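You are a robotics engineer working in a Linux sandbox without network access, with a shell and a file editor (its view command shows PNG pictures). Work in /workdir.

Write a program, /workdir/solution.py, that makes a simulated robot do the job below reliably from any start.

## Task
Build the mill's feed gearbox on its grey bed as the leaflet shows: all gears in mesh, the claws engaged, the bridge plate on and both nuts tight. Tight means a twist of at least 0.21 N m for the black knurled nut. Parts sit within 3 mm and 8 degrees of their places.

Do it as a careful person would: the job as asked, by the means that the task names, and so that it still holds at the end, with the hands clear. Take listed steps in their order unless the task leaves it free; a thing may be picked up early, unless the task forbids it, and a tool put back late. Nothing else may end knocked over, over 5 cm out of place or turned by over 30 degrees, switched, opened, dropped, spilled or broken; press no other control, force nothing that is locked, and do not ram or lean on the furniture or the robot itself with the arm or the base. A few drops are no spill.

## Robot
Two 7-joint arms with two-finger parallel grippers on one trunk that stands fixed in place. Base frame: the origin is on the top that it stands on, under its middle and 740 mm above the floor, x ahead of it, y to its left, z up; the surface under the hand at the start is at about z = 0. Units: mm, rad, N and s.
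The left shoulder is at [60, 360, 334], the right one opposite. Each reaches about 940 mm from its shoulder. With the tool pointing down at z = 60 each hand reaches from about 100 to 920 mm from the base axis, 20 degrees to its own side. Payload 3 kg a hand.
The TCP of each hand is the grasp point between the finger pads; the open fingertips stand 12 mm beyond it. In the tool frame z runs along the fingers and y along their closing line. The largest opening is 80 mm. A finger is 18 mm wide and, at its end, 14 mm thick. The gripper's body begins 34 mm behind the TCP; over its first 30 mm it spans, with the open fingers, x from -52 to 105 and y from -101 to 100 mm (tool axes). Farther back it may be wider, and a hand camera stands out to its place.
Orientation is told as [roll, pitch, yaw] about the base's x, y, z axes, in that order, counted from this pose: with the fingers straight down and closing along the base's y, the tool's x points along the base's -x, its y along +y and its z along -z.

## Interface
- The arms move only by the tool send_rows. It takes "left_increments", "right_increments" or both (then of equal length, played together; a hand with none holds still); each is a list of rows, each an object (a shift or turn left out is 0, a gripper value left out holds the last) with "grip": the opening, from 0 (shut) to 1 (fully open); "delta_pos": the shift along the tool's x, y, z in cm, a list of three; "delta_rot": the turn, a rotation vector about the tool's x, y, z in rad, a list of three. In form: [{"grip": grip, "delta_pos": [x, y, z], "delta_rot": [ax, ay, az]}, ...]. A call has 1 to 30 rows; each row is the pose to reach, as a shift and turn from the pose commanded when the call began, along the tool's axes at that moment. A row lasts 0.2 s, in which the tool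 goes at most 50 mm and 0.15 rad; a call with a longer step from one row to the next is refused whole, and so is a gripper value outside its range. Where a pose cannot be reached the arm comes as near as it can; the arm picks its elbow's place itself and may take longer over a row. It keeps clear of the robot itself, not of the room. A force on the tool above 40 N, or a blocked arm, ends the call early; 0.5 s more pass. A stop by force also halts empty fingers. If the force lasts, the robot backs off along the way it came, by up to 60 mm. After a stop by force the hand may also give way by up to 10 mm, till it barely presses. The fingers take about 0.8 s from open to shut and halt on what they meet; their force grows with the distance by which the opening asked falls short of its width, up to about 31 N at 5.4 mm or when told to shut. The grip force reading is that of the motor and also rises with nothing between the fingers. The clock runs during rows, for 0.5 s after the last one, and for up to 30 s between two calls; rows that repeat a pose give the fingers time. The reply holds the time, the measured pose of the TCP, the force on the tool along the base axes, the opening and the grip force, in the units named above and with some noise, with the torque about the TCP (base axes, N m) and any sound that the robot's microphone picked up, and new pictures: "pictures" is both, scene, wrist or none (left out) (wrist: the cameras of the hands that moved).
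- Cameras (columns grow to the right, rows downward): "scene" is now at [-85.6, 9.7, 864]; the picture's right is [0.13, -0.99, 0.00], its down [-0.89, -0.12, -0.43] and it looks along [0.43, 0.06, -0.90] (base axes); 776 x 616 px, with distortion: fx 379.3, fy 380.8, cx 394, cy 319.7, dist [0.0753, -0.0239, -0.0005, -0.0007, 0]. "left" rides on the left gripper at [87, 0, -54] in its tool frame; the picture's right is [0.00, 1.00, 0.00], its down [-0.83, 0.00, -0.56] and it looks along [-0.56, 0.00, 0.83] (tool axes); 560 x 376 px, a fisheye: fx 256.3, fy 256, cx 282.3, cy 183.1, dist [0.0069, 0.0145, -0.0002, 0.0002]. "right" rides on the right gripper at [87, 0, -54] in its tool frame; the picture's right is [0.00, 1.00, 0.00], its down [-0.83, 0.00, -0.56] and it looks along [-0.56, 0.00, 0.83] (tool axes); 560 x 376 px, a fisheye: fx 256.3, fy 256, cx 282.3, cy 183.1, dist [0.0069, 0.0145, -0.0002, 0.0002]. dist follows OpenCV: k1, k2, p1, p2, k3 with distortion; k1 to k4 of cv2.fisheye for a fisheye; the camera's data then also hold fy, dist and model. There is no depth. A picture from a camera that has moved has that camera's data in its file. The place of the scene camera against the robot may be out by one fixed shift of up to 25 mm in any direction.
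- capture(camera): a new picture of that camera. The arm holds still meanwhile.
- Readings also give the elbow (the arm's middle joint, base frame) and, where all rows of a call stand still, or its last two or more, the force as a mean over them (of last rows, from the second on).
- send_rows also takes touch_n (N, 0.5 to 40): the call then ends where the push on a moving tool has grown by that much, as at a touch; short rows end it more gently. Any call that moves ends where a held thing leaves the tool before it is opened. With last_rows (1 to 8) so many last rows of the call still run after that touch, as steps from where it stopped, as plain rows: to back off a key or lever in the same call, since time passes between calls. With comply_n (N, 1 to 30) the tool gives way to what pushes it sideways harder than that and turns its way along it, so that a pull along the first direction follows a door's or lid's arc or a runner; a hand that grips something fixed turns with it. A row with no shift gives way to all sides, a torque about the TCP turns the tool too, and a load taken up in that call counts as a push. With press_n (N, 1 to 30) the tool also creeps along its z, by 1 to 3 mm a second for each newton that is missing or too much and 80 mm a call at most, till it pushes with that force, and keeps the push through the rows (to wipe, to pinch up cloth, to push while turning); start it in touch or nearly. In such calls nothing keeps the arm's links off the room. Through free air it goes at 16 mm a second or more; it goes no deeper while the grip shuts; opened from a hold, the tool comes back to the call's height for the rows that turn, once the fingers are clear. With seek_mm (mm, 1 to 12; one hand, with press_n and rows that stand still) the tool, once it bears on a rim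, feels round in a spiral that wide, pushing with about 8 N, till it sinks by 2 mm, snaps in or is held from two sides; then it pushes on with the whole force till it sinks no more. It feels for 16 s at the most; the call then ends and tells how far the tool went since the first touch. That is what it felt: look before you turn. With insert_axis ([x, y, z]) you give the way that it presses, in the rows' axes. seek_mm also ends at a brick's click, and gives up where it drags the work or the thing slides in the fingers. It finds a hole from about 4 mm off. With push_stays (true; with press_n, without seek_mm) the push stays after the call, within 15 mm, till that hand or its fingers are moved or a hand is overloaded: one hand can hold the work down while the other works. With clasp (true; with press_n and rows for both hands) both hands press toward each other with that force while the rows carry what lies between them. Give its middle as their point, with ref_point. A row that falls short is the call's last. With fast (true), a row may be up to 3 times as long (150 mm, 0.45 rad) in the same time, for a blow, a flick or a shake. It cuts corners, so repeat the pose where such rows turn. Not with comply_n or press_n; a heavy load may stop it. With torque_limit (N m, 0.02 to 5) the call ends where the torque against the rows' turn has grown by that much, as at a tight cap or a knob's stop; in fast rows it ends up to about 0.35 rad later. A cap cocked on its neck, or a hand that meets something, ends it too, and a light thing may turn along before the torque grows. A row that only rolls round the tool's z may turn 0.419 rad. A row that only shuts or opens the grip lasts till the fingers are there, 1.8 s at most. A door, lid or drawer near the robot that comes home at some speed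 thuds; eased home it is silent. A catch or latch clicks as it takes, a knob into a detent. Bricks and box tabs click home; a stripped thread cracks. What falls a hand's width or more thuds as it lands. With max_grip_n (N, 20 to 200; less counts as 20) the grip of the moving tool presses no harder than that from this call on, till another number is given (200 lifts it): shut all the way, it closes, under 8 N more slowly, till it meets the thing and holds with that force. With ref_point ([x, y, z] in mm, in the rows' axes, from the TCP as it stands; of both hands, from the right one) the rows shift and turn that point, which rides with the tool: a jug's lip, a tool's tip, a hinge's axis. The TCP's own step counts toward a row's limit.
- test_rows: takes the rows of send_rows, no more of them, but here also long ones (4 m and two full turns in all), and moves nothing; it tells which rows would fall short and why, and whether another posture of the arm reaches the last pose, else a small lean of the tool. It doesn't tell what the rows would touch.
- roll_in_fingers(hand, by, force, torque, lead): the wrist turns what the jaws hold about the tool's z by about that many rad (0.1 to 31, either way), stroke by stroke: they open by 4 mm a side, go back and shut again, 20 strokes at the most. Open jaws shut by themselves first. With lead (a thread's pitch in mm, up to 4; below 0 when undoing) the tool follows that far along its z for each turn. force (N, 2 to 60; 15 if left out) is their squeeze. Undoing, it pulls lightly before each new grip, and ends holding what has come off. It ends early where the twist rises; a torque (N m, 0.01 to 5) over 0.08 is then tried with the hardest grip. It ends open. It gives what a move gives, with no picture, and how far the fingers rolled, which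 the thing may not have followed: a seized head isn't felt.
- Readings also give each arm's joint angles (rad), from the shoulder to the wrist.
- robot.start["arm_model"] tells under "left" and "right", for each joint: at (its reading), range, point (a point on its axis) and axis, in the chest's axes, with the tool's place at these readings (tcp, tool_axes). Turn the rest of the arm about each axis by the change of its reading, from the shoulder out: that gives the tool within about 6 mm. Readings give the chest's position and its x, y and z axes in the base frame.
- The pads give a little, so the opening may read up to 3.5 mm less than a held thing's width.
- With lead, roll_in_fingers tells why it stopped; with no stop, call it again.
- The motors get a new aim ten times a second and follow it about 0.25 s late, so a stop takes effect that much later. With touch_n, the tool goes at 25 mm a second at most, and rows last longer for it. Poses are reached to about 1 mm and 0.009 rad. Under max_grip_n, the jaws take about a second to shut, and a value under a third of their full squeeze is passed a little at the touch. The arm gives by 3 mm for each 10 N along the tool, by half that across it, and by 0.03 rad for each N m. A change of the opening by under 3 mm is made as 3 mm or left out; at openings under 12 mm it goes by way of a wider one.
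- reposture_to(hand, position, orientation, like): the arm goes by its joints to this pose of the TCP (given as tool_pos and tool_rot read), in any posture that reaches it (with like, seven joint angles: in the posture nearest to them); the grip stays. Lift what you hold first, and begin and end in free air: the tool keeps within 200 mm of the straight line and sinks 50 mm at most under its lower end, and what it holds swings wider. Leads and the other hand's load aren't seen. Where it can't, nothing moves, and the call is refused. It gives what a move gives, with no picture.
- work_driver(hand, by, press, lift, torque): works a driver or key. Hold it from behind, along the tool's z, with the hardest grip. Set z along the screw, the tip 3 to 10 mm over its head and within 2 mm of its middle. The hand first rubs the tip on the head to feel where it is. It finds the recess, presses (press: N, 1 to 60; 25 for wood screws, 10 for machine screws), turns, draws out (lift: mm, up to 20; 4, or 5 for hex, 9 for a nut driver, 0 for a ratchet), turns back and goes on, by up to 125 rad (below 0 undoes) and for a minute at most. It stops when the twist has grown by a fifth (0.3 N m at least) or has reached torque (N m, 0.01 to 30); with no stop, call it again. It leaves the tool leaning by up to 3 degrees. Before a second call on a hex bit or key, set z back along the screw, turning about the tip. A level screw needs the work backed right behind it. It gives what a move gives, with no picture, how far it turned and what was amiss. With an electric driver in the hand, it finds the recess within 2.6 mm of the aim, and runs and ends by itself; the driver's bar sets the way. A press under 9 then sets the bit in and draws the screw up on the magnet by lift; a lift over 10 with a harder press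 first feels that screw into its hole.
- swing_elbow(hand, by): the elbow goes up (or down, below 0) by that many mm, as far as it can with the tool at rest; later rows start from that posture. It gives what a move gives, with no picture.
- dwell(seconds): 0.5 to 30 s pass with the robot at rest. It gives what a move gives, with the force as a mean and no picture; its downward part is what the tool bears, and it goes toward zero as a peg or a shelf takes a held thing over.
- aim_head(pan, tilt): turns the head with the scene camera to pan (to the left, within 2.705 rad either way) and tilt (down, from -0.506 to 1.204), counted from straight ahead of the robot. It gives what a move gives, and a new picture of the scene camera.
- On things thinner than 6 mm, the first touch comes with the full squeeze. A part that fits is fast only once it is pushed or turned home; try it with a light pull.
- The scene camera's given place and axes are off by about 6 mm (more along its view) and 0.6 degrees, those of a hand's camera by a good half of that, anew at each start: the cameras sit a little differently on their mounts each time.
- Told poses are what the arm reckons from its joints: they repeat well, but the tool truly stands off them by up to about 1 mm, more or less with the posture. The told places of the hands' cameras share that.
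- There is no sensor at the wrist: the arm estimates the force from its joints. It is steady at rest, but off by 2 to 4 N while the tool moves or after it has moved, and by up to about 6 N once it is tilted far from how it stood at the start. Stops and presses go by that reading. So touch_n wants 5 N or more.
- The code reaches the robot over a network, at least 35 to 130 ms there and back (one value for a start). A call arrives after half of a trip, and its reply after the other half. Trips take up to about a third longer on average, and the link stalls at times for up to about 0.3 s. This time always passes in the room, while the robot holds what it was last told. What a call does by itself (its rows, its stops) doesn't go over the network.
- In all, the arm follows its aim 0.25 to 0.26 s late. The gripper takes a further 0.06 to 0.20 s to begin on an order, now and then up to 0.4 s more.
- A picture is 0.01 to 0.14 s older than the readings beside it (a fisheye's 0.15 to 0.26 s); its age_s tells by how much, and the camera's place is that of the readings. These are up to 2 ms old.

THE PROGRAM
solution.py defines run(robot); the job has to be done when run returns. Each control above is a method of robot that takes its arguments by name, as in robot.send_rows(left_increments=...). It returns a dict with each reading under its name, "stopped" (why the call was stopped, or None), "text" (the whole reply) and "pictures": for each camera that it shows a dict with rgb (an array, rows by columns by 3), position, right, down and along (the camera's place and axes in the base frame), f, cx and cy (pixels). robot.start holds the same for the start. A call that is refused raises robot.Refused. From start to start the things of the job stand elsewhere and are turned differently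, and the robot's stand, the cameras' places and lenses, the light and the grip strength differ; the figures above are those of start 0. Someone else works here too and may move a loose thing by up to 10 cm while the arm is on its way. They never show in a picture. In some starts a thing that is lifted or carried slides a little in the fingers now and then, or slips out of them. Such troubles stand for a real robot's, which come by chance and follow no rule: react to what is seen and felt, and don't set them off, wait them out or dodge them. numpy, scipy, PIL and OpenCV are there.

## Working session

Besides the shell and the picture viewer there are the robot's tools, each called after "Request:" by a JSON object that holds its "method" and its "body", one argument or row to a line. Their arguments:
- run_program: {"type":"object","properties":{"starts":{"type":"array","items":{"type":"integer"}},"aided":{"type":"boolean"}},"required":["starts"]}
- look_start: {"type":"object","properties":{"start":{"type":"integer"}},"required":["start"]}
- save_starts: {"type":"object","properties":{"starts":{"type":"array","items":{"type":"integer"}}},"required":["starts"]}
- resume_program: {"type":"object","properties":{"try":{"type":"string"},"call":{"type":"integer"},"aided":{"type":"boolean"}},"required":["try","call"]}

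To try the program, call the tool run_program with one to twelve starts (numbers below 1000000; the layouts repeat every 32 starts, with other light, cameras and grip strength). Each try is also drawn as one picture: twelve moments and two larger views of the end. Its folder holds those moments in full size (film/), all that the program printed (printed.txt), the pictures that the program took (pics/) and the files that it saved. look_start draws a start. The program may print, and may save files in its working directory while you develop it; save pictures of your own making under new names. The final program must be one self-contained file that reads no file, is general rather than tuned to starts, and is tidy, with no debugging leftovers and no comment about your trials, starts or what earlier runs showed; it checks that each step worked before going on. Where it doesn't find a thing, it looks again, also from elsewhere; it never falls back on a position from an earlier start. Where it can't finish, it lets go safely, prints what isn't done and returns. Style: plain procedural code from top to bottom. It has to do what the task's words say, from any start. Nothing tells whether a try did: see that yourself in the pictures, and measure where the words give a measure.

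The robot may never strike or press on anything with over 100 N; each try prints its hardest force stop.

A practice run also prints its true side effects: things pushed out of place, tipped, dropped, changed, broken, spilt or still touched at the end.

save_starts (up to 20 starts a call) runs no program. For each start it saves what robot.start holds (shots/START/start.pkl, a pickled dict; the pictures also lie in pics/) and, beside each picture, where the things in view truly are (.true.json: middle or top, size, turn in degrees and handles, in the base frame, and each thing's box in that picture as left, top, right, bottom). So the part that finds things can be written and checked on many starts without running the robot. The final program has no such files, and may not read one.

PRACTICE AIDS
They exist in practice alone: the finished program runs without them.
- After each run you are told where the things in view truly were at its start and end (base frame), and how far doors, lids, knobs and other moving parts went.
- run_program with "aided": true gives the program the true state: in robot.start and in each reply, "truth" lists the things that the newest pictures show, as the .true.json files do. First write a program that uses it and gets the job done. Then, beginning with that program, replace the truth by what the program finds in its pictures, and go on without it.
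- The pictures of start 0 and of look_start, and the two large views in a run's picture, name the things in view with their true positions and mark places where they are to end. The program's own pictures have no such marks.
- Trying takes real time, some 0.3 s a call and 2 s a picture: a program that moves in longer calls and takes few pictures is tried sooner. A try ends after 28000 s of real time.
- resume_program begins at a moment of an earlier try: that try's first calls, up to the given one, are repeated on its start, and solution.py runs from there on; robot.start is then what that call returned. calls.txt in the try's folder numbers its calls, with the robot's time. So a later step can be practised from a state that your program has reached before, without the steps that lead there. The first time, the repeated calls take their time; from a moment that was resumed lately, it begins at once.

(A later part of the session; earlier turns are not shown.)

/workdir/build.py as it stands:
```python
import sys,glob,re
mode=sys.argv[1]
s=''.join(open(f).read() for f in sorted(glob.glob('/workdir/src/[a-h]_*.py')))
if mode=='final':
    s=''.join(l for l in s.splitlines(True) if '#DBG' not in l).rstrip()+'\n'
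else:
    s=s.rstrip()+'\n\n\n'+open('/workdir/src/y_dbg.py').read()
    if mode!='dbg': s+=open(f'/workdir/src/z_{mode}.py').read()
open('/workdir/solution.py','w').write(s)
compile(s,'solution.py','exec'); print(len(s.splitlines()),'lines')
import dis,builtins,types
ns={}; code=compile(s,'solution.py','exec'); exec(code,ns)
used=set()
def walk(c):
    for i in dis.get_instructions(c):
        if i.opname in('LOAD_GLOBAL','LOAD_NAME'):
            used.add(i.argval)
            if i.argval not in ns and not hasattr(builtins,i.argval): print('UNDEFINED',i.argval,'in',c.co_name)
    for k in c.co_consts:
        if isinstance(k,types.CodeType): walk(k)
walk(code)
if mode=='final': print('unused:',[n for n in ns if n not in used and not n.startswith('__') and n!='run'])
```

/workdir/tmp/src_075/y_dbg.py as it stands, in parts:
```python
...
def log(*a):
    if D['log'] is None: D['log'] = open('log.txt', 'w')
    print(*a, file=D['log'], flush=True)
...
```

```bash
cd /workdir; (python3 tmp/i1.py 245 | grep -v "^      lean" ) & (python3 tmp/i1.py 243 | grep -v "^      lean"); wait; python3 build.py r
```

```text
('869_left', '877_left')
  found (array([ 182.5, -221.1,   12. ]), 0.0, 0.0)
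('929_left', '937_left')
  found (array([ 370.4, -155.7,   12. ]), 0.0, 0.0)
('957_left', '965_left')
  found (array([ 369.9, -155.8,   12. ]), 0.0, 0.0)
('1009_left',)
  found (array([ 378.7, -164.3,   12. ]), 0.0, 0.0)
('289_left', '297_left')
  found (array([256.96, 544.32,  25.  ]), 1.5707963267948966, np.float64(4.1487902047863905)) raised [(np.float32(0.27411097), array([273.65, 573.1 ,  44.  ]), 0.0)]
('312_left', '321_left')
  found None raised [(np.float32(0.3623337), array([229.68, 493.87,  63.83]), np.float64(0.2629968587739092))]
('329_left', '342_left')
  found None raised [(np.float32(0.4883428), array([622.96, 416.75,  47.55]), np.float64(0.6083699022714941))]
('399_left', '408_left')
  found (array([273.36, 535.92,  25.  ]), 1.5707963267948966, np.float64(4.1087902047863905)) raised [(np.float32(0.55055434), array([271.78, 552.71,  44.  ]), 0.0)]
[array([267.  , 415.12,   0.  ]), array([255.  , 544.12,   0.  ]), array([654.  , 331.12,   0.  ])]
2037 lines
```

Request:
{"method": "resume_program", "body": {
  "try": "075_start243",
  "call": 911
}}

```text
start 243: the program ran to its end; ended at 1913 s after 529 calls; force stops 0; side effects: none; picture: runs/077_start243/film.png
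truly, at the start (base frame, mm): steel axle middle [164.0, 22.0, 44.0], turned -116.0 degrees; flanged bush middle [501.0, -9.0, 24.0], turned 67.0 degrees; steel axle middle [146.0, -13.0, 44.0], turned -116.0 degrees; flanged bush middle [117.0, -132.0, 24.0], turned 36.0 degrees; steel axle middle [129.0, -49.0, 44.0], turned -116.0 degrees; flanged bush middle [416.0, 180.0, 24.0], turned 92.0 degrees; black gear middle [207.0, -504.0, 21.0], turned 151.0 degrees; steel gear middle [226.0, -410.0, 12.0], turned -145.0 degrees; brass gear middle [167.0, -205.0, 12.0], turned -161.0 degrees; short spacer middle [236.0, -323.0, 12.0], turned -137.0 degrees; cream gear middle [442.0, -417.0, 9.0], turned -101.0 degrees; blue pillar middle [356.0, 101.0, 24.0], turned 160.0 degrees; blue pillar middle [118.0, 95.0, 24.0], turned -117.0 degrees; bridge plate middle [365.0, -147.0, 5.0], turned 92.0 degrees; black knurled nut middle [331.0, 159.0, 9.0], turned 167.0 degrees; black knurled nut middle [478.0, -277.0, 9.0], turned -67.0 degrees
truly, at the end (base frame, mm): black gear middle [267.0, -89.0, 45.0], turned 113.0 degrees; brass gear middle [267.0, -142.0, 54.0], turned -162.0 degrees; cream gear middle [442.0, -417.0, 9.0], turned -101.0 degrees; blue pillar middle [356.0, 101.0, 24.0], turned 160.0 degrees; bridge plate middle [405.0, -93.0, 5.0], turned 90.0 degrees; black knurled nut middle [331.0, 159.0, 9.0], turned 167.0 degrees; black knurled nut middle [478.0, -277.0, 9.0], turned -67.0 degrees; axle stand middle [147.0, -12.0, 10.0], turned -116.0 degrees; black collar middle [242.0, -690.0, 6.0], turned -90.0 degrees; gearbox leaflet middle [640.0, -24.0, 133.0], turned -89.0 degrees
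('brass gear', 0.0, 42.0) True
```

```bash
cd /workdir; grep -v "try lean" runs/077_start243/log.txt | cut -c1-220 | head -80; grep "try lean" runs/077_start243/log.txt | cut -c1-200 | head -60
```

```text
   no posture left [ 370. -170.  105.] -1.83
   no posture left [ 370. -170.  105.] -1.57
   no posture left [ 370. -170.  105.] -1.05
   no posture left [ 370. -170.  105.] -2.36
   no posture left [ 370. -170.  105.] -1.31
   no posture left [ 370. -170.  105.] -2.09
   no posture left [ 370. -170.  105.] -2.62
   no posture left [ 370. -170.  105.] -0.79
   no posture left [ 370. -170.  105.] -0.52
   no posture left [ 370. -170.  105.] -2.88
   no posture left [ 370. -170.  105.] -3.14
   no posture left [ 370. -170.  105.] -0.26
   no posture left [ 370. -170.  105.] -3.40
   no posture left [ 370. -170.  105.] 0.00
   no posture left [ 370. -170.  105.] -3.67
   no posture left [ 370. -170.  105.] 0.26
   no posture left [ 370. -170.  105.] -3.93
   no posture left [ 370. -170.  105.] 0.52
   no posture left [ 370. -170.  105.] -4.19
   no posture left [ 370. -170.  105.] 0.79
   no posture left [ 370. -170.  105.] -4.45
   no posture left [ 370. -170.  105.] 1.05
   no posture left [ 370. -170.  105.] 1.57
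   no posture left [ 370. -170.  105.] 1.31
   no posture left [ 370. -170.  105.] -1.83
   no posture left [ 370. -170.  105.] -1.57
   no posture left [ 370. -170.  105.] -1.05
   no posture left [ 370. -170.  105.] -2.36
   no posture left [ 370. -170.  105.] -1.31
   no posture left [ 370. -170.  105.] -2.09
   no posture left [ 370. -170.  105.] -2.62
   no posture left [ 370. -170.  105.] -0.79
   no posture left [ 370. -170.  105.] -0.52
   no posture left [ 370. -170.  105.] -2.88
   no posture left [ 370. -170.  105.] -3.14
   no posture left [ 370. -170.  105.] -0.26
   no posture left [ 370. -170.  105.] -3.40
   no posture left [ 370. -170.  105.] 0.00
   no posture left [ 370. -170.  105.] -3.67
   no posture left [ 370. -170.  105.] 0.26
   no posture left [ 370. -170.  105.] -3.93
   no posture left [ 370. -170.  105.] 0.52
   no posture left [ 370. -170.  105.] -4.19
   no posture left [ 370. -170.  105.] 0.79
   no posture left [ 370. -170.  105.] -4.45
   no posture left [ 370. -170.  105.] 1.05
   no posture left [ 370. -170.  105.] 1.57
   no posture left [ 370. -170.  105.] 1.31
   no posture left [ 353.44 -165.56  105.  ] -3.40
   no posture left [ 352.86 -170.    105.  ] -3.14
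   no posture left [ 355.15 -178.57  105.  ] -2.62
   no posture left [ 355.15 -161.43  105.  ] -3.67
   no posture left [ 353.44 -174.44  105.  ] -2.88
   no posture left [ 357.88 -182.12  105.  ] -2.36
   no posture left [ 357.88 -157.88  105.  ] -3.93
   no posture left [ 361.43 -184.85  105.  ] -2.09
   no posture left [ 365.56 -186.56  105.  ] -1.83
   no posture left [ 370.   -187.14  105.  ] -1.57
   no posture left [ 361.43 -155.15  105.  ] -4.19
   no posture left [ 378.57 -184.85  105.  ] -1.05
   no posture left [ 374.44 -186.56  105.  ] -1.31
   no posture left [ 386.56 -174.44  105.  ] -0.26
   no posture left [ 382.12 -182.12  105.  ] -0.79
   no posture left [ 387.14 -170.    105.  ] 0.00
   no posture left [ 384.85 -178.57  105.  ] -0.52
   no posture left [ 384.85 -161.43  105.  ] 0.52
   no posture left [ 386.56 -165.56  105.  ] 0.26
   no posture left [ 382.12 -157.88  105.  ] 0.79
   no posture left [ 365.56 -153.44  105.  ] -4.45
   no posture left [ 378.57 -155.15  105.  ] 1.05
   no posture left [ 374.44 -153.44  105.  ] 1.31
   no posture left [ 370.   -152.86  105.  ] 1.57
   no posture left [ 353.44 -165.56  105.  ] -3.40
   no posture left [ 352.86 -170.    105.  ] -3.14
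   no posture left [ 355.15 -178.57  105.  ] -2.62
   no posture left [ 355.15 -161.43  105.  ] -3.67
   no posture left [ 353.44 -174.44  105.  ] -2.88
   no posture left [ 357.88 -182.12  105.  ] -2.36
   no posture left [ 357.88 -157.88  105.  ] -3.93
   no posture left [ 361.43 -184.85  105.  ] -2.09
      try lean 0.00 yaw 0.00 floor 0 [ 371.3 -160.4   12. ] filled 0.64 [0.72 0.69] [0.48 0.45] spread 3.1 => 1.06
      try lean 1.57 yaw 4.45 floor 0 [ 376.6 -166.8   22. ] filled 0.50 [0.81 0.82] [0.54 0.55] spread 4.7 => 0.94
      try lean 3.14 yaw 0.00 floor 0 [ 374.7 -162.1   12. ] filled 0.63 [0.82 0.72] [0.47 0.38] spread 3.7 => 0.94
      try lean 1.57 yaw 5.50 floor 0 [ 376.5 -164.7   22. ] filled 0.55 [0.79 0.79] [0.53 0.52] spread 1.1 => 1.03
      try lean 0.00 yaw 0.00 floor 10 [ 385.1 -157.2   22. ] filled 0.12 [0.54 0.59] [0.28 0.33] spread 0.6 => 0.41
      try lean 1.57 yaw 2.36 floor 10 [ 385.9 -161.9   32. ] filled 0.12 [0.65 0.66] [0.35 0.37] spread 3.3 => 0.40
      try lean 3.14 yaw 0.00 floor 10 [ 386.5 -157.1   22. ] filled 0.12 [0.6 0.6] [0.27 0.26] spread 2.8 => 0.28
      try lean 1.57 yaw 5.50 floor 10 [ 382.6 -165.3   32. ] filled 0.12 [0.56 0.68] [0.28 0.4 ] spread 5.8 => 0.35
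      try lean 0.00 yaw 0.00 floor 0 [ 373.  -153.2   12. ] filled 0.57 [0.69] [0.44] spread 0.0 => 1.01
      try lean 1.57 yaw 3.40 floor 0 [ 382.4 -156.4   22. ] filled 0.63 [0.69] [0.38] spread 0.0 => 0.96
      try lean 3.14 yaw 0.00 floor 0 [ 374.4 -162.7   12. ] filled 0.57 [0.69] [0.35] spread 0.0 => 0.82
      try lean 1.57 yaw 6.28 floor 0 [ 382.1 -155.6   22. ] filled 0.63 [0.69] [0.43] spread 0.0 => 1.00
      try lean 0.00 yaw 0.00 floor 0 [442.72 148.44  12.  ] filled 0.45 [0.78 0.66] [0.55 0.41] spread 9.8 => 0.78
      try lean 1.57 yaw 4.45 floor 0 [434.62 147.84  22.  ] filled 0.61 [0.8  0.86] [0.5 0.6] spread 0.7 => 1.18
      try lean 3.14 yaw 0.00 floor 0 [441.22 149.34  12.  ] filled 0.45 [0.76 0.65] [0.41 0.31] spread 8.8 => 0.61
      try lean 1.57 yaw 7.59 floor 0 [439.22 145.84  22.  ] filled 0.56 [0.74 0.73] [0.47 0.46] spread 7.3 => 0.88
      try lean 0.00 yaw 0.00 floor 0 [459.53 161.27  12.  ] filled 0.68 [0.81 0.82] [0.58 0.59] spread 0.3 => 1.26
      try lean 1.57 yaw 2.62 floor 0 [457.13 168.17  22.  ] filled 0.51 [0.77 0.82] [0.51 0.56] spread 6.0 => 0.92
      try lean 3.14 yaw 0.00 floor 0 [460.13 163.27  12.  ] filled 0.68 [0.8  0.82] [0.45 0.42] spread 4.0 => 0.99
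      try lean 1.57 yaw 7.33 floor 0 [465.13 170.27  22.  ] filled 0.46 [0.81 0.8 ] [0.54 0.53] spread 9.2 => 0.83
      try lean 0.00 yaw 0.00 floor 0 [459.23 161.47  12.  ] filled 0.67 [0.8] [0.57] spread 0.0 => 1.25
      try lean 1.57 yaw 2.88 floor 0 [449.53 165.27  22.  ] filled 0.65 [0.73] [0.46] spread 0.0 => 1.06
      try lean 3.14 yaw 0.00 floor 0 [462.53 160.47  12.  ] filled 0.66 [0.76] [0.43] spread 0.0 => 0.98
      try lean 1.57 yaw 6.02 floor 0 [451.03 164.97  22.  ] filled 0.66 [0.73] [0.43] spread 0.0 => 1.04
```

```bash
cd /workdir; grep -v "try lean\|no posture left" runs/077_start243/log.txt | cut -c1-170 | grep -i "brass\|FELT\|put down" | head -30; python3 build.py final; cp solution.py tmp/solution_final_078.py; rm -rf tmp/src_078; cp -r src tmp/src_078; python3 -c "import ast;ast.parse(open('solution.py').read())"; grep -c "DBG\|log(" solution.py
```

```text
   CANDIDATE brass gear [ 370. -170.    0.] 1.06 [ 371.3 -160.4   12. ] lean 0.00 yaw 0.00 truly []
('brass gear', 0.0, 42.0) left (0.0, 0.0, 0.0, 58.0, 0, 0.0, 0.0) [ 371.3 -160.4    0. ] lean 0.00 cost 3.6 True t 1496.0
   fit brass gear [ 371.4 -159.4    0. ] moved [0.1 1.  0. ] 0.00 score 0.67 truth -1.0
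   felt [ 0.52  0.25 47.2 ] stopped in row 4 ( [0.6, -0.2, 1.5]
   FELT brass gear tilt 0.0 5.2 likely 1.7
('brass gear', 0.0, 42.0) left (0.0, 0.0, 0.0, 58.0, 0, 0.0, 0.0) [ 266.   -142.83   47.2 ] lean 0.00 cost 2.2 True t 1602.7
   felt [-0.08  0.21 47.2 ] stopped in row 4 ( [0.6, 0.3, 1.6]
   FELT brass gear tilt 0.0 5.2 likely 5.1
('brass gear', 0.0, 42.0) left (0.0, 0.0, 0.0, 58.0, 0, 0.0, 0.0) [ 266.   -142.83   47.2 ] lean 0.00 cost 2.2 True t 1688.4
   put down brass gear [440.21 157.04   0.  ] yaw 0.00 lean 0.00 cost 1.0 z 0.0
('brass gear', 0.0, 42.0) left (0.9, 0.0, 0.0, 58.5, 7, 0.0, 0.0) [440.21 157.04  24.  ] lean 3.14 cost 58.7 False t 1720.4
   fit brass gear [439.41 157.94  24.  ] moved [-0.8  0.9  0. ] 0.00 score 0.76 truth -1.0
   put down brass gear [439.33 157.21  22.  ] yaw 4.44 lean 1.57 cost 5.5 z 22.0
   CANDIDATE brass gear [436.12 145.64   0.  ] 1.18 [434.62 147.84  22.  ] lean 1.57 yaw 4.41 truly []
('brass gear', 0.0, 42.0) right (-0.35, 3.141592653589793, 0.0, 58.0, -18, 0.0, 0.0) [438.19 159.3   22.  ] lean 1.57 cost 26.6 False t 1774.7
   fit brass gear [434.56 159.25  22.  ] moved [-3.63 -0.05  0.  ] 0.08 score 0.86 truth -1.0
   put down brass gear [439.73 157.67   0.  ] yaw 0.00 lean 0.00 cost 9.5 z 17.811278379396263
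   CANDIDATE brass gear [439.73 157.67   0.  ] 1.26 [459.53 161.27  12.  ] lean 0.00 yaw 0.00 truly []
('brass gear', 0.0, 42.0) left (0.0, 0.0, 0.0, 58.0, 0, 0.0, 0.0) [459.53 161.27   0.  ] lean 0.00 cost 1.9 True t 1852.9
   fit brass gear [459.23 161.47   0.  ] moved [-0.3  0.2  0. ] 0.00 score 0.80 truth -1.0
   felt [-0.33  0.71 42.2 ] stopped in row 4 ( [0.9, 0.9, 1.2]
   FELT brass gear tilt 0.0 0.2 likely -0.2
1914 lines
unused: []
1
```

Request:
{"method": "run_program", "body": {
  "starts": [252,253,254,255,256,257,258,259,260,261]
}}

```text
start 252: the program ran to its end; ended at 1888 s after 1164 calls; force stops 0; side effects: none; picture: runs/078_start252/film.png
truly, at the start (base frame, mm): steel axle middle [140.0, 161.0, 44.0], turned -70.0 degrees; flanged bush middle [187.0, -128.0, 24.0], turned 115.0 degrees; steel axle middle [153.0, 123.0, 44.0], turned -70.0 degrees; flanged bush middle [326.0, 168.0, 24.0], turned 57.0 degrees; steel axle middle [167.0, 86.0, 44.0], turned -70.0 degrees; flanged bush middle [70.0, 250.0, 24.0], turned 163.0 degrees; black gear middle [237.0, -260.0, 21.0], turned 113.0 degrees; steel gear middle [91.0, -227.0, 12.0], turned 151.0 degrees; brass gear middle [316.0, -320.0, 12.0], turned -79.0 degrees; short spacer middle [474.0, -373.0, 12.0], turned -118.0 degrees; cream gear middle [419.0, -216.0, 9.0], turned 41.0 degrees; blue pillar middle [444.0, 136.0, 24.0], turned -126.0 degrees; blue pillar middle [460.0, 34.0, 24.0], turned 40.0 degrees; bridge plate middle [335.0, -81.0, 5.0], turned -91.0 degrees; black knurled nut middle [408.0, 49.0, 9.0], turned 176.0 degrees; black knurled nut middle [394.0, -349.0, 9.0], turned 28.0 degrees
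truly, at the end (base frame, mm): steel axle middle [267.0, -95.0, 43.0], turned -124.0 degrees; steel axle middle [267.0, -43.0, 43.0], turned -101.0 degrees; steel axle middle [267.0, 10.0, 43.0], turned -81.0 degrees; black gear middle [267.0, 10.0, 45.0], turned 155.0 degrees; steel gear middle [267.0, -42.0, 36.0], turned 148.0 degrees; brass gear middle [267.0, -42.0, 54.0], turned -83.0 degrees; cream gear middle [267.0, -95.0, 56.0], turned 85.0 degrees; blue pillar middle [267.0, 58.0, 44.0], turned 173.0 degrees; blue pillar middle [267.0, -157.0, 44.0], turned -48.0 degrees; bridge plate middle [267.0, -49.0, 72.0], turned -90.0 degrees; black knurled nut middle [267.0, 57.0, 86.0], turned -127.0 degrees; black knurled nut middle [267.0, -157.0, 86.0], turned 53.0 degrees; axle stand middle [153.0, 123.0, 10.0], turned -70.0 degrees; gearbox leaflet middle [618.0, -9.0, 133.0], turned -94.0 degrees
The nuts took twists of 0.43 and 0.40 N m.
The gearbox is built.

start 253: the program ran to its end; ended at 1662 s after 1133 calls; force stops 1, the hardest at 40 N; side effects: none; picture: runs/078_start253/film.png
truly, at the start (base frame, mm): steel axle middle [358.0, 115.0, 44.0], turned -93.0 degrees; flanged bush middle [150.0, -5.0, 24.0], turned -62.0 degrees; steel axle middle [356.0, 75.0, 44.0], turned -93.0 degrees; flanged bush middle [236.0, 265.0, 24.0], turned 107.0 degrees; steel axle middle [354.0, 35.0, 44.0], turned -93.0 degrees; flanged bush middle [195.0, -57.0, 24.0], turned -145.0 degrees; black gear middle [544.0, -307.0, 21.0], turned 18.0 degrees; steel gear middle [368.0, -243.0, 12.0], turned 47.0 degrees; brass gear middle [362.0, -94.0, 12.0], turned 24.0 degrees; short spacer middle [175.0, -112.0, 12.0], turned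 -96.0 degrees; cream gear middle [303.0, -365.0, 9.0], turned 120.0 degrees; blue pillar middle [139.0, 245.0, 24.0], turned 57.0 degrees; blue pillar middle [239.0, 123.0, 24.0], turned 20.0 degrees; bridge plate middle [446.0, 21.0, 5.0], turned 85.0 degrees; black knurled nut middle [505.0, 211.0, 9.0], turned -147.0 degrees; black knurled nut middle [142.0, -194.0, 9.0], turned -98.0 degrees
truly, at the end (base frame, mm): steel axle middle [267.0, 10.0, 43.0], turned -108.0 degrees; steel axle middle [267.0, -43.0, 43.0], turned -124.0 degrees; steel axle middle [267.0, -95.0, 43.0], turned -139.0 degrees; black gear middle [267.0, 10.0, 45.0], turned 48.0 degrees; steel gear middle [266.0, -43.0, 36.0], turned 8.0 degrees; brass gear middle [267.0, -42.0, 54.0], turned 19.0 degrees; cream gear middle [267.0, -95.0, 56.0], turned -143.0 degrees; blue pillar middle [267.0, -157.0, 44.0], turned 177.0 degrees; blue pillar middle [267.0, 57.0, 44.0], turned 50.0 degrees; bridge plate middle [267.0, -50.0, 72.0], turned -90.0 degrees; black knurled nut middle [267.0, 57.0, 86.0], turned 177.0 degrees; black knurled nut middle [267.0, -158.0, 86.0], turned -66.0 degrees; axle stand middle [355.0, 76.0, 10.0], turned -92.0 degrees; gearbox leaflet middle [631.0, -50.0, 133.0], turned -90.0 degrees
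The nuts took twists of 0.39 and 0.32 N m.
The gearbox is built.

start 254: the program ran to its end; ended at 1759 s after 1195 calls; force stops 0; side effects: none; picture: runs/078_start254/film.png
truly, at the start (base frame, mm): steel axle middle [254.0, 228.0, 44.0], turned -89.0 degrees; flanged bush middle [314.0, 249.0, 24.0], turned 131.0 degrees; steel axle middle [255.0, 188.0, 44.0], turned -89.0 degrees; flanged bush middle [323.0, -107.0, 24.0], turned -91.0 degrees; steel axle middle [256.0, 148.0, 44.0], turned -89.0 degrees; flanged bush middle [189.0, -125.0, 24.0], turned -66.0 degrees; black gear middle [127.0, -29.0, 21.0], turned 59.0 degrees; steel gear middle [456.0, -274.0, 12.0], turned 175.0 degrees; brass gear middle [363.0, -398.0, 12.0], turned -173.0 degrees; short spacer middle [64.0, -201.0, 12.0], turned 87.0 degrees; cream gear middle [532.0, -384.0, 9.0], turned 93.0 degrees; blue pillar middle [239.0, 73.0, 24.0], turned -2.0 degrees; blue pillar middle [394.0, 253.0, 24.0], turned 53.0 degrees; bridge plate middle [433.0, -15.0, 5.0], turned -118.0 degrees; black knurled nut middle [327.0, 101.0, 9.0], turned -68.0 degrees; black knurled nut middle [293.0, -452.0, 9.0], turned -27.0 degrees
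truly, at the end (base frame, mm): steel axle middle [267.0, -145.0, 43.0], turned -147.0 degrees; steel axle middle [267.0, -92.0, 43.0], turned -124.0 degrees; steel axle middle [267.0, -40.0, 43.0], turned -101.0 degrees; black gear middle [267.0, -40.0, 45.0], turned 121.0 degrees; steel gear middle [267.0, -92.0, 36.0], turned -170.0 degrees; brass gear middle [267.0, -92.0, 54.0], turned -163.0 degrees; cream gear middle [266.0, -145.0, 56.0], turned -171.0 degrees; blue pillar middle [267.0, -208.0, 44.0], turned -2.0 degrees; blue pillar middle [267.0, 7.0, 44.0], turned 31.0 degrees; bridge plate middle [267.0, -99.0, 72.0], turned -90.0 degrees; black knurled nut middle [267.0, 8.0, 86.0], turned -59.0 degrees; black knurled nut middle [267.0, -207.0, 86.0], turned 12.0 degrees; gearbox leaflet middle [635.0, -41.0, 133.0], turned -92.0 degrees; black collar middle [242.0, -640.0, 6.0], turned -90.0 degrees
The bush slipped from the fingers.
The cream gear slipped from the fingers.
The cream gear slipped from the fingers.
The nuts took twists of 0.44 and 0.36 N m.
The gearbox is built.

start 255: the program ran to its end; ended at 1803 s after 1165 calls; force stops 0; side effects: none; picture: runs/078_start255/film.png
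truly, at the start (base frame, mm): steel axle middle [290.0, 416.0, 44.0], turned -76.0 degrees; flanged bush middle [405.0, 319.0, 24.0], turned 15.0 degrees; steel axle middle [300.0, 377.0, 44.0], turned -76.0 degrees; flanged bush middle [108.0, 206.0, 24.0], turned -103.0 degrees; steel axle middle [310.0, 339.0, 44.0], turned -76.0 degrees; flanged bush middle [193.0, 266.0, 24.0], turned -25.0 degrees; black gear middle [175.0, 181.0, 21.0], turned 29.0 degrees; steel gear middle [349.0, -158.0, 12.0], turned 30.0 degrees; brass gear middle [95.0, -41.0, 12.0], turned 175.0 degrees; short spacer middle [367.0, -26.0, 12.0], turned -167.0 degrees; cream gear middle [458.0, -39.0, 9.0], turned -88.0 degrees; blue pillar middle [462.0, 348.0, 24.0], turned 113.0 degrees; blue pillar middle [484.0, 101.0, 24.0], turned -28.0 degrees; bridge plate middle [386.0, 145.0, 5.0], turned -91.0 degrees; black knurled nut middle [327.0, 252.0, 9.0], turned -177.0 degrees; black knurled nut middle [158.0, 110.0, 9.0], turned 164.0 degrees
truly, at the end (base frame, mm): steel axle middle [267.0, 105.0, 43.0], turned -137.0 degrees; steel axle middle [267.0, 158.0, 43.0], turned -101.0 degrees; steel axle middle [267.0, 210.0, 43.0], turned -76.0 degrees; black gear middle [267.0, 211.0, 45.0], turned 150.0 degrees; steel gear middle [266.0, 158.0, 36.0], turned 97.0 degrees; brass gear middle [266.0, 158.0, 54.0], turned 105.0 degrees; cream gear middle [267.0, 106.0, 56.0], turned -14.0 degrees; blue pillar middle [267.0, 42.0, 44.0], turned 68.0 degrees; blue pillar middle [267.0, 258.0, 44.0], turned 107.0 degrees; bridge plate middle [267.0, 151.0, 72.0], turned -90.0 degrees; black knurled nut middle [267.0, 43.0, 86.0], turned -134.0 degrees; black knurled nut middle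 [267.0, 258.0, 86.0], turned -62.0 degrees; handwheel leaflet middle [631.0, -530.0, 133.0], turned -90.0 degrees; brass washer middle [402.0, -480.0, 3.0], turned -90.0 degrees; graduated dial middle [252.0, -300.0, 10.0], turned -90.0 degrees; gearbox leaflet middle [625.0, 115.0, 133.0], turned -91.0 degrees
The nuts took twists of 0.36 and 0.33 N m.
The gearbox is built.

start 256: the program ran to its end; ended at 1614 s after 984 calls; force stops 0; side effects: none; picture: runs/078_start256/film.png
truly, at the start (base frame, mm): steel axle middle [319.0, 351.0, 44.0], turned -88.0 degrees; flanged bush middle [502.0, 222.0, 24.0], turned -8.0 degrees; steel axle middle [321.0, 311.0, 44.0], turned -88.0 degrees; flanged bush middle [173.0, 123.0, 24.0], turned -66.0 degrees; steel axle middle [322.0, 271.0, 44.0], turned -88.0 degrees; flanged bush middle [94.0, 195.0, 24.0], turned 75.0 degrees; black gear middle [432.0, -227.0, 21.0], turned -122.0 degrees; steel gear middle [469.0, 13.0, 12.0], turned -164.0 degrees; brass gear middle [215.0, -275.0, 12.0], turned 147.0 degrees; short spacer middle [241.0, -96.0, 12.0], turned 103.0 degrees; cream gear middle [357.0, -55.0, 9.0], turned 50.0 degrees; blue pillar middle [417.0, 114.0, 24.0], turned -20.0 degrees; blue pillar middle [375.0, 176.0, 24.0], turned -37.0 degrees; bridge plate middle [503.0, -209.0, 5.0], turned 91.0 degrees; black knurled nut middle [372.0, -221.0, 9.0], turned 86.0 degrees; black knurled nut middle [339.0, -324.0, 9.0], turned -27.0 degrees
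truly, at the end (base frame, mm): steel axle middle [267.0, 5.0, 43.0], turned -102.0 degrees; steel axle middle [267.0, 58.0, 43.0], turned -83.0 degrees; steel axle middle [267.0, 110.0, 43.0], turned -89.0 degrees; black gear middle [267.0, 111.0, 45.0], turned -50.0 degrees; steel gear middle [267.0, 58.0, 36.0], turned 84.0 degrees; brass gear middle [267.0, 58.0, 54.0], turned 76.0 degrees; cream gear middle [267.0, 6.0, 56.0], turned -25.0 degrees; blue pillar middle [267.0, 158.0, 44.0], turned -6.0 degrees; blue pillar middle [267.0, -58.0, 44.0], turned 8.0 degrees; bridge plate middle [267.0, 50.0, 72.0], turned -90.0 degrees; black knurled nut middle [267.0, 157.0, 86.0], turned 176.0 degrees; black knurled nut middle [267.0, -58.0, 86.0], turned 34.0 degrees; gearbox leaflet middle [631.0, 50.0, 133.0], turned -90.0 degrees; graduated dial middle [252.0, -400.0, 10.0], turned -90.0 degrees
The nuts took twists of 0.25 and 0.32 N m.
The gearbox is built.

start 257: the program ran to its end; ended at 1468 s after 944 calls; force stops 0; side effects: none; picture: runs/078_start257/film.png
truly, at the start (base frame, mm): steel axle middle [168.0, 245.0, 44.0], turned -91.0 degrees; flanged bush middle [425.0, 330.0, 24.0], turned -86.0 degrees; steel axle middle [168.0, 205.0, 44.0], turned -91.0 degrees; flanged bush middle [184.0, -18.0, 24.0], turned 21.0 degrees; steel axle middle [167.0, 165.0, 44.0], turned -91.0 degrees; flanged bush middle [359.0, 268.0, 24.0], turned -124.0 degrees; black gear middle [455.0, 34.0, 21.0], turned -45.0 degrees; steel gear middle [404.0, -373.0, 12.0], turned 1.0 degrees; brass gear middle [110.0, -229.0, 12.0], turned -170.0 degrees; short spacer middle [220.0, -228.0, 12.0], turned -126.0 degrees; cream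 gear middle [473.0, -262.0, 9.0], turned -100.0 degrees; blue pillar middle [434.0, -51.0, 24.0], turned 43.0 degrees; blue pillar middle [253.0, 154.0, 24.0], turned 173.0 degrees; bridge plate middle [354.0, -166.0, 5.0], turned -85.0 degrees; black knurled nut middle [179.0, 65.0, 9.0], turned 70.0 degrees; black knurled nut middle [453.0, 154.0, 9.0], turned -61.0 degrees
truly, at the end (base frame, mm): steel axle middle [267.0, -95.0, 43.0], turned -15.0 degrees; steel axle middle [267.0, -42.0, 43.0], turned -88.0 degrees; steel axle middle [267.0, 10.0, 43.0], turned -91.0 degrees; black gear middle [266.0, 10.0, 45.0], turned -109.0 degrees; steel gear middle [267.0, -42.0, 36.0], turned 114.0 degrees; brass gear middle [267.0, -42.0, 54.0], turned -107.0 degrees; cream gear middle [267.0, -95.0, 56.0], turned -40.0 degrees; blue pillar middle [267.0, 58.0, 44.0], turned 28.0 degrees; blue pillar middle [267.0, -158.0, 44.0], turned 129.0 degrees; bridge plate middle [267.0, -50.0, 72.0], turned -90.0 degrees; black knurled nut middle [267.0, -158.0, 86.0], turned -4.0 degrees; black knurled nut middle [267.0, 57.0, 86.0], turned -80.0 degrees; gearbox leaflet middle [631.0, -50.0, 133.0], turned -90.0 degrees; axle stand middle [168.0, 203.0, 10.0], turned -91.0 degrees
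The nuts took twists of 0.41 and 0.49 N m.
The gearbox is built.

start 258: the program ran to its end; ended at 1617 s after 1022 calls; force stops 0; side effects: none; picture: runs/078_start258/film.png
truly, at the start (base frame, mm): steel axle middle [354.0, 318.0, 44.0], turned -92.0 degrees; flanged bush middle [440.0, 203.0, 24.0], turned 65.0 degrees; steel axle middle [353.0, 278.0, 44.0], turned -92.0 degrees; flanged bush middle [499.0, 366.0, 24.0], turned -110.0 degrees; steel axle middle [351.0, 238.0, 44.0], turned -92.0 degrees; black gear middle [206.0, -276.0, 21.0], turned 156.0 degrees; brass gear middle [317.0, -244.0, 12.0], turned 35.0 degrees; short spacer middle [382.0, -329.0, 12.0], turned -17.0 degrees; cream gear middle [118.0, 24.0, 9.0], turned 95.0 degrees; blue pillar middle [519.0, 263.0, 24.0], turned 81.0 degrees; blue pillar middle [231.0, 358.0, 24.0], turned 17.0 degrees; bridge plate middle [419.0, -54.0, 5.0], turned -73.0 degrees; black knurled nut middle [330.0, 8.0, 9.0], turned 102.0 degrees; black knurled nut middle [406.0, -250.0, 9.0], turned 153.0 degrees; gearbox leaflet middle [620.0, -55.0, 133.0], turned -92.0 degrees; axle stand middle [353.0, 278.0, 10.0], turned -92.0 degrees
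truly, at the end (base frame, mm): steel axle middle [267.0, -45.0, 43.0], turned -93.0 degrees; flanged bush middle [267.0, 60.0, 44.0], turned 20.0 degrees; steel axle middle [267.0, 7.0, 43.0], turned -101.0 degrees; steel axle middle [267.0, 60.0, 43.0], turned -102.0 degrees; black gear middle [267.0, 60.0, 45.0], turned 49.0 degrees; steel gear middle [267.0, 8.0, 36.0], turned -109.0 degrees; brass gear middle [267.0, 7.0, 54.0], turned 128.0 degrees; cream gear middle [267.0, -44.0, 56.0], turned 26.0 degrees; blue pillar middle [267.0, 107.0, 44.0], turned 111.0 degrees; blue pillar middle [267.0, -108.0, 44.0], turned -88.0 degrees; bridge plate middle [267.0, 1.0, 72.0], turned -90.0 degrees; black knurled nut middle [267.0, -107.0, 86.0], turned -107.0 degrees; black knurled nut middle [267.0, 108.0, 86.0], turned -74.0 degrees; axle stand middle [352.0, 278.0, 10.0], turned -92.0 degrees; bridge clamp middle [237.0, 765.0, 10.0], turned -85.0 degrees; locating pin stand middle [257.0, 920.0, 10.0], turned -90.0 degrees
The nuts took twists of 0.35 and 0.29 N m.
The gearbox is built.

start 259: the program ran to its end; ended at 1636 s after 1095 calls; force stops 0; side effects: none; picture: runs/078_start259/film.png
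truly, at the start (base frame, mm): steel axle middle [277.0, 227.0, 44.0], turned -53.0 degrees; flanged bush middle [445.0, 179.0, 24.0], turned -19.0 degrees; steel axle middle [301.0, 195.0, 44.0], turned -53.0 degrees; flanged bush middle [526.0, 245.0, 24.0], turned 19.0 degrees; steel axle middle [325.0, 163.0, 44.0], turned -53.0 degrees; flanged bush middle [340.0, 352.0, 24.0], turned 47.0 degrees; black gear middle [349.0, -218.0, 21.0], turned 168.0 degrees; steel gear middle [166.0, 33.0, 12.0], turned 47.0 degrees; brass gear middle [393.0, -290.0, 12.0], turned 123.0 degrees; short spacer middle [338.0, -20.0, 12.0], turned -56.0 degrees; cream gear middle [121.0, -145.0, 9.0], turned -121.0 degrees; blue pillar middle [133.0, 203.0, 24.0], turned 66.0 degrees; blue pillar middle [445.0, -192.0, 24.0], turned 85.0 degrees; bridge plate middle [397.0, -26.0, 5.0], turned -85.0 degrees; black knurled nut middle [338.0, -139.0, 9.0], turned 84.0 degrees; black knurled nut middle [344.0, -432.0, 9.0], turned 108.0 degrees
truly, at the end (base frame, mm): steel axle middle [267.0, -95.0, 43.0], turned -81.0 degrees; steel axle middle [267.0, -42.0, 43.0], turned -101.0 degrees; steel axle middle [267.0, 10.0, 43.0], turned -99.0 degrees; flanged bush middle [267.0, -95.0, 44.0], turned 1.0 degrees; black gear middle [267.0, 10.0, 45.0], turned 150.0 degrees; steel gear middle [268.0, -42.0, 36.0], turned 62.0 degrees; brass gear middle [268.0, -42.0, 54.0], turned -161.0 degrees; short spacer middle [267.0, -96.0, 36.0], turned 24.0 degrees; cream gear middle [267.0, -95.0, 56.0], turned -76.0 degrees; blue pillar middle [267.0, -157.0, 44.0], turned -123.0 degrees; blue pillar middle [267.0, 58.0, 44.0], turned 130.0 degrees; bridge plate middle [267.0, -50.0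, 72.0], turned -90.0 degrees; black knurled nut middle [267.0, 58.0, 86.0], turned -94.0 degrees; black knurled nut middle [267.0, -157.0, 86.0], turned 49.0 degrees; axle stand middle [300.0, 195.0, 10.0], turned -53.0 degrees
The nuts took twists of 0.36 and 0.34 N m.
The gearbox is built.

start 260: the program ran to its end; ended at 1567 s after 1014 calls; force stops 1, the hardest at 40 N; side effects: none; picture: runs/078_start260/film.png
truly, at the start (base frame, mm): steel axle middle [183.0, 246.0, 44.0], turned -79.0 degrees; flanged bush middle [420.0, 184.0, 24.0], turned 118.0 degrees; steel axle middle [191.0, 207.0, 44.0], turned -79.0 degrees; flanged bush middle [258.0, 154.0, 24.0], turned -72.0 degrees; steel axle middle [198.0, 168.0, 44.0], turned -79.0 degrees; flanged bush middle [431.0, -178.0, 24.0], turned 34.0 degrees; black gear middle [231.0, -307.0, 21.0], turned 16.0 degrees; steel gear middle [324.0, -283.0, 12.0], turned 37.0 degrees; brass gear middle [456.0, -259.0, 12.0], turned -166.0 degrees; short spacer middle [412.0, -434.0, 12.0], turned 166.0 degrees; cream gear middle [78.0, -182.0, 9.0], turned 93.0 degrees; blue pillar middle [433.0, 124.0, 24.0], turned -81.0 degrees; blue pillar middle [492.0, 161.0, 24.0], turned 50.0 degrees; bridge plate middle [340.0, -57.0, 5.0], turned -92.0 degrees; black knurled nut middle [346.0, 176.0, 9.0], turned 113.0 degrees; black knurled nut middle [138.0, -52.0, 9.0], turned -129.0 degrees
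truly, at the end (base frame, mm): steel axle middle [267.0, -95.0, 43.0], turned -5.0 degrees; steel axle middle [267.0, -42.0, 43.0], turned -95.0 degrees; steel axle middle [267.0, 10.0, 43.0], turned -108.0 degrees; black gear middle [267.0, 10.0, 45.0], turned -65.0 degrees; steel gear middle [267.0, -42.0, 36.0], turned 0.0 degrees; brass gear middle [266.0, -42.0, 54.0], turned -116.0 degrees; cream gear middle [267.0, -95.0, 56.0], turned 108.0 degrees; blue pillar middle [267.0, 57.0, 44.0], turned -66.0 degrees; blue pillar middle [267.0, -158.0, 44.0], turned 4.0 degrees; bridge plate middle [267.0, -50.0, 72.0], turned -90.0 degrees; black knurled nut middle [267.0, 57.0, 86.0], turned 155.0 degrees; black knurled nut middle [267.0, -158.0, 86.0], turned -147.0 degrees; gearbox leaflet middle [640.0, -80.0, 133.0], turned -92.0 degrees; axle stand middle [190.0, 206.0, 10.0], turned -78.0 degrees
The nuts took twists of 0.34 and 0.36 N m.
The gearbox is built.

start 261: the program ran to its end; ended at 1958 s after 1283 calls; force stops 0; side effects: none; picture: runs/078_start261/film.png
truly, at the start (base frame, mm): steel axle middle [291.0, 241.0, 44.0], turned -113.0 degrees; flanged bush middle [504.0, 44.0, 24.0], turned -7.0 degrees; steel axle middle [275.0, 204.0, 44.0], turned -113.0 degrees; flanged bush middle [406.0, 245.0, 24.0], turned 73.0 degrees; steel axle middle [260.0, 167.0, 44.0], turned -113.0 degrees; flanged bush middle [368.0, 381.0, 24.0], turned 87.0 degrees; black gear middle [417.0, -129.0, 21.0], turned -88.0 degrees; steel gear middle [168.0, -223.0, 12.0], turned -153.0 degrees; brass gear middle [196.0, -340.0, 12.0], turned -21.0 degrees; short spacer middle [517.0, -331.0, 12.0], turned -153.0 degrees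; cream gear middle [316.0, -363.0, 9.0], turned -74.0 degrees; blue pillar middle [89.0, -22.0, 24.0], turned -93.0 degrees; blue pillar middle [143.0, 197.0, 24.0], turned -84.0 degrees; bridge plate middle [341.0, -51.0, 5.0], turned -89.0 degrees; black knurled nut middle [301.0, -248.0, 9.0], turned -93.0 degrees; black knurled nut middle [184.0, 9.0, 9.0], turned -93.0 degrees
truly, at the end (base frame, mm): steel axle middle [267.0, -95.0, 43.0], turned -158.0 degrees; steel axle middle [267.0, -43.0, 43.0], turned -101.0 degrees; steel axle middle [267.0, 10.0, 43.0], turned -100.0 degrees; black gear middle [267.0, 10.0, 45.0], turned -74.0 degrees; steel gear middle [268.0, -43.0, 36.0], turned -70.0 degrees; brass gear middle [267.0, -42.0, 54.0], turned 176.0 degrees; cream gear middle [267.0, -96.0, 56.0], turned -73.0 degrees; blue pillar middle [267.0, -158.0, 44.0], turned -3.0 degrees; blue pillar middle [267.0, 58.0, 44.0], turned -85.0 degrees; bridge plate middle [267.0, -50.0, 72.0], turned -90.0 degrees; black knurled nut middle [267.0, -157.0, 86.0], turned -67.0 degrees; black knurled nut middle [267.0, 58.0, 86.0], turned -158.0 degrees; gearbox leaflet middle [636.0, -84.0, 133.0], turned -91.0 degrees; axle stand middle [275.0, 203.0, 10.0], turned -113.0 degrees
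The bush slipped from the fingers.
The bush slipped from the fingers.
The bush slipped from the fingers.
The nuts took twists of 0.36 and 0.40 N m.
The gearbox is built.
```

```bash
cd /workdir; cmp solution.py tmp/solution_final_078.py && echo same; grep -n "DBG\|log(\|open(\|pickle\|truth\|time\.\|start [0-9]" solution.py; grep -n "#" solution.py | grep -v "^[0-9]*:# ----" | cut -c1-170 | head -60; ls runs/078_start252 runs/078_start252/film; python3 - <<'EOF'
import cv2,glob,numpy as np
ims=[]
for n in range(252,262):
    f=sorted(glob.glob(f'/workdir/runs/078_start{n}/pics/*_left.png')+glob.glob(f'/workdir/runs/078_start{n}/pics/*_right.png'),key=lambda s:int(s.split('/')[-1].split('_')[0]))[-3]
    im=cv2.imread(f); cv2.putText(im,str(n),(8,28),0,1,(0,0,255),2); ims.append(im)
ims+= [np.zeros_like(ims[0])]*2
cv2.imwrite('/workdir/tmp/ends078.png',np.vstack([np.hstack(ims[i:i+3]) for i in range(0,12,3)]))
EOF
```

```text
same
459:    logs = np.log(cv2.GaussianBlur(picture['rgb'].astype(np.float32), (0, 0), .7) + 4)
888:def in_the_open(hand, pos, axes):
917:    spot, spot_axes = in_the_open(hand, pos, axes)
932:            if not jump(hand, in_the_open(hand, spot, easy_axes)[0], easy_axes if kept_axes is None else kept_axes):
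947:    spot, spot_axes = in_the_open(hand, pos, axes)
13:# The robot.
17:DOWNWARD = np.diag([-1., 1., -1.])      # the tool's axes at roll = pitch = yaw = 0
20:MAST = np.array([-35., 0., 0.])                 # where its upper part stands, from the chest
21:BRACKET = (80., 36.)                            # how far the mast's bracket hides the bench, ahead and sideways
22:TRAVEL_HEIGHT, APPROACH_HEIGHT = 195., 165.     # of the TCP, for moves by the joints and for straight ones
23:TILTS = (0., .2, .35, -.35, .5, -.45, .6, -.55, .7, .8, .9, 1., 1.1)    # of the hand, where it cannot come straight down
24:DIPS = (-.42, -.55)                             # tilts in which it takes a lying part to stand it up
25:FINGER_ROOM, NARROW_ROOM = 14., 2.              # how much wider than a part the fingers come down
26:RELEASE_ROOM = 9.                               # and go up
27:MOST_SLIDE = 6.5                                # by which a part may have slid down in the fingers
28:DETOUR_COST = 20.                               # of putting a part down and taking it again
29:NUT_GRIP = 30.                                  # which limits the twist on a nut
30:LEAST_TWIST = .21                               # in N m, of a tight nut
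34:# Where a hand looks over the bench from: angle toward the other arm, distance from its shoulder, height and tilt.
38:# The bed. Places on it are counted along its length from the middle axle, positive toward the nearer stud.
43:KIT_REACH = 440.        # the kit lies within this distance to either side of its bed
44:WALL_DISTANCE = 470.    # behind the bed
46:# Colours as middle and spread of (log brightness, log red/green, log blue/green) against the mat.
60:# The things as they stand upright, with heights from their foot.
61:#   size: length, width and height of a flat thing      body: (radius, bottom, top) of a round thing's cylinders
62:#   rims: (radius, height) of its sharp edges           teeth: their number and outer radius
63:#   face: (inner radius, outer radius, height) of the coloured face by which it is known
64:#   grips: (width between the fingers, height of the TCP, steepest tilt of the hand)
65:#   lying: height of the foot and slope of the axis when it lies on its side
66:#   reversible: it fits either way up                   two_faced: it does not, but looks much the same
103:# The leaflet's steps as (part, place on the bed, height of the part's foot when it is home).
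109:# Parts that may have to be turned to go home: between which heights teeth or claws meet end on, and the turns to try.
115:S = {}      # all that the program has learnt so far
185:# A thing has a kind, the place of its foot, a yaw, and a lean by which its top is tipped toward that yaw.
836:        [(-9, inner, -10), (9, inner + 14, 12)],        # finger tips
837:        [(-11, inner, -34), (11, inner + 28, -10)],     # finger roots
838:        [(-20, 0, -100), (31, 102, -34)],               # body
839:        [(-31, 0, -100), (31, 50, -52)],                # palm
840:        [(-53, 0, -100), (-20, 18, -42)],               # plug
841:        [(31, 0, -100), (106, 18, -42)],                # camera
1084:            if floor and thing['kind'] == 'axle':       # it mirrors what it lies on
runs/078_start252:
calls.txt
film
film.png
pics
printed.txt
solution.py

runs/078_start252/film:
00_0s.png
01_48s.png
02_99s.png
03_166s.png
04_287s.png
05_447s.png
06_624s.png
07_813s.png
08_1005s.png
09_1243s.png
10_1538s.png
11_1888s.png
```

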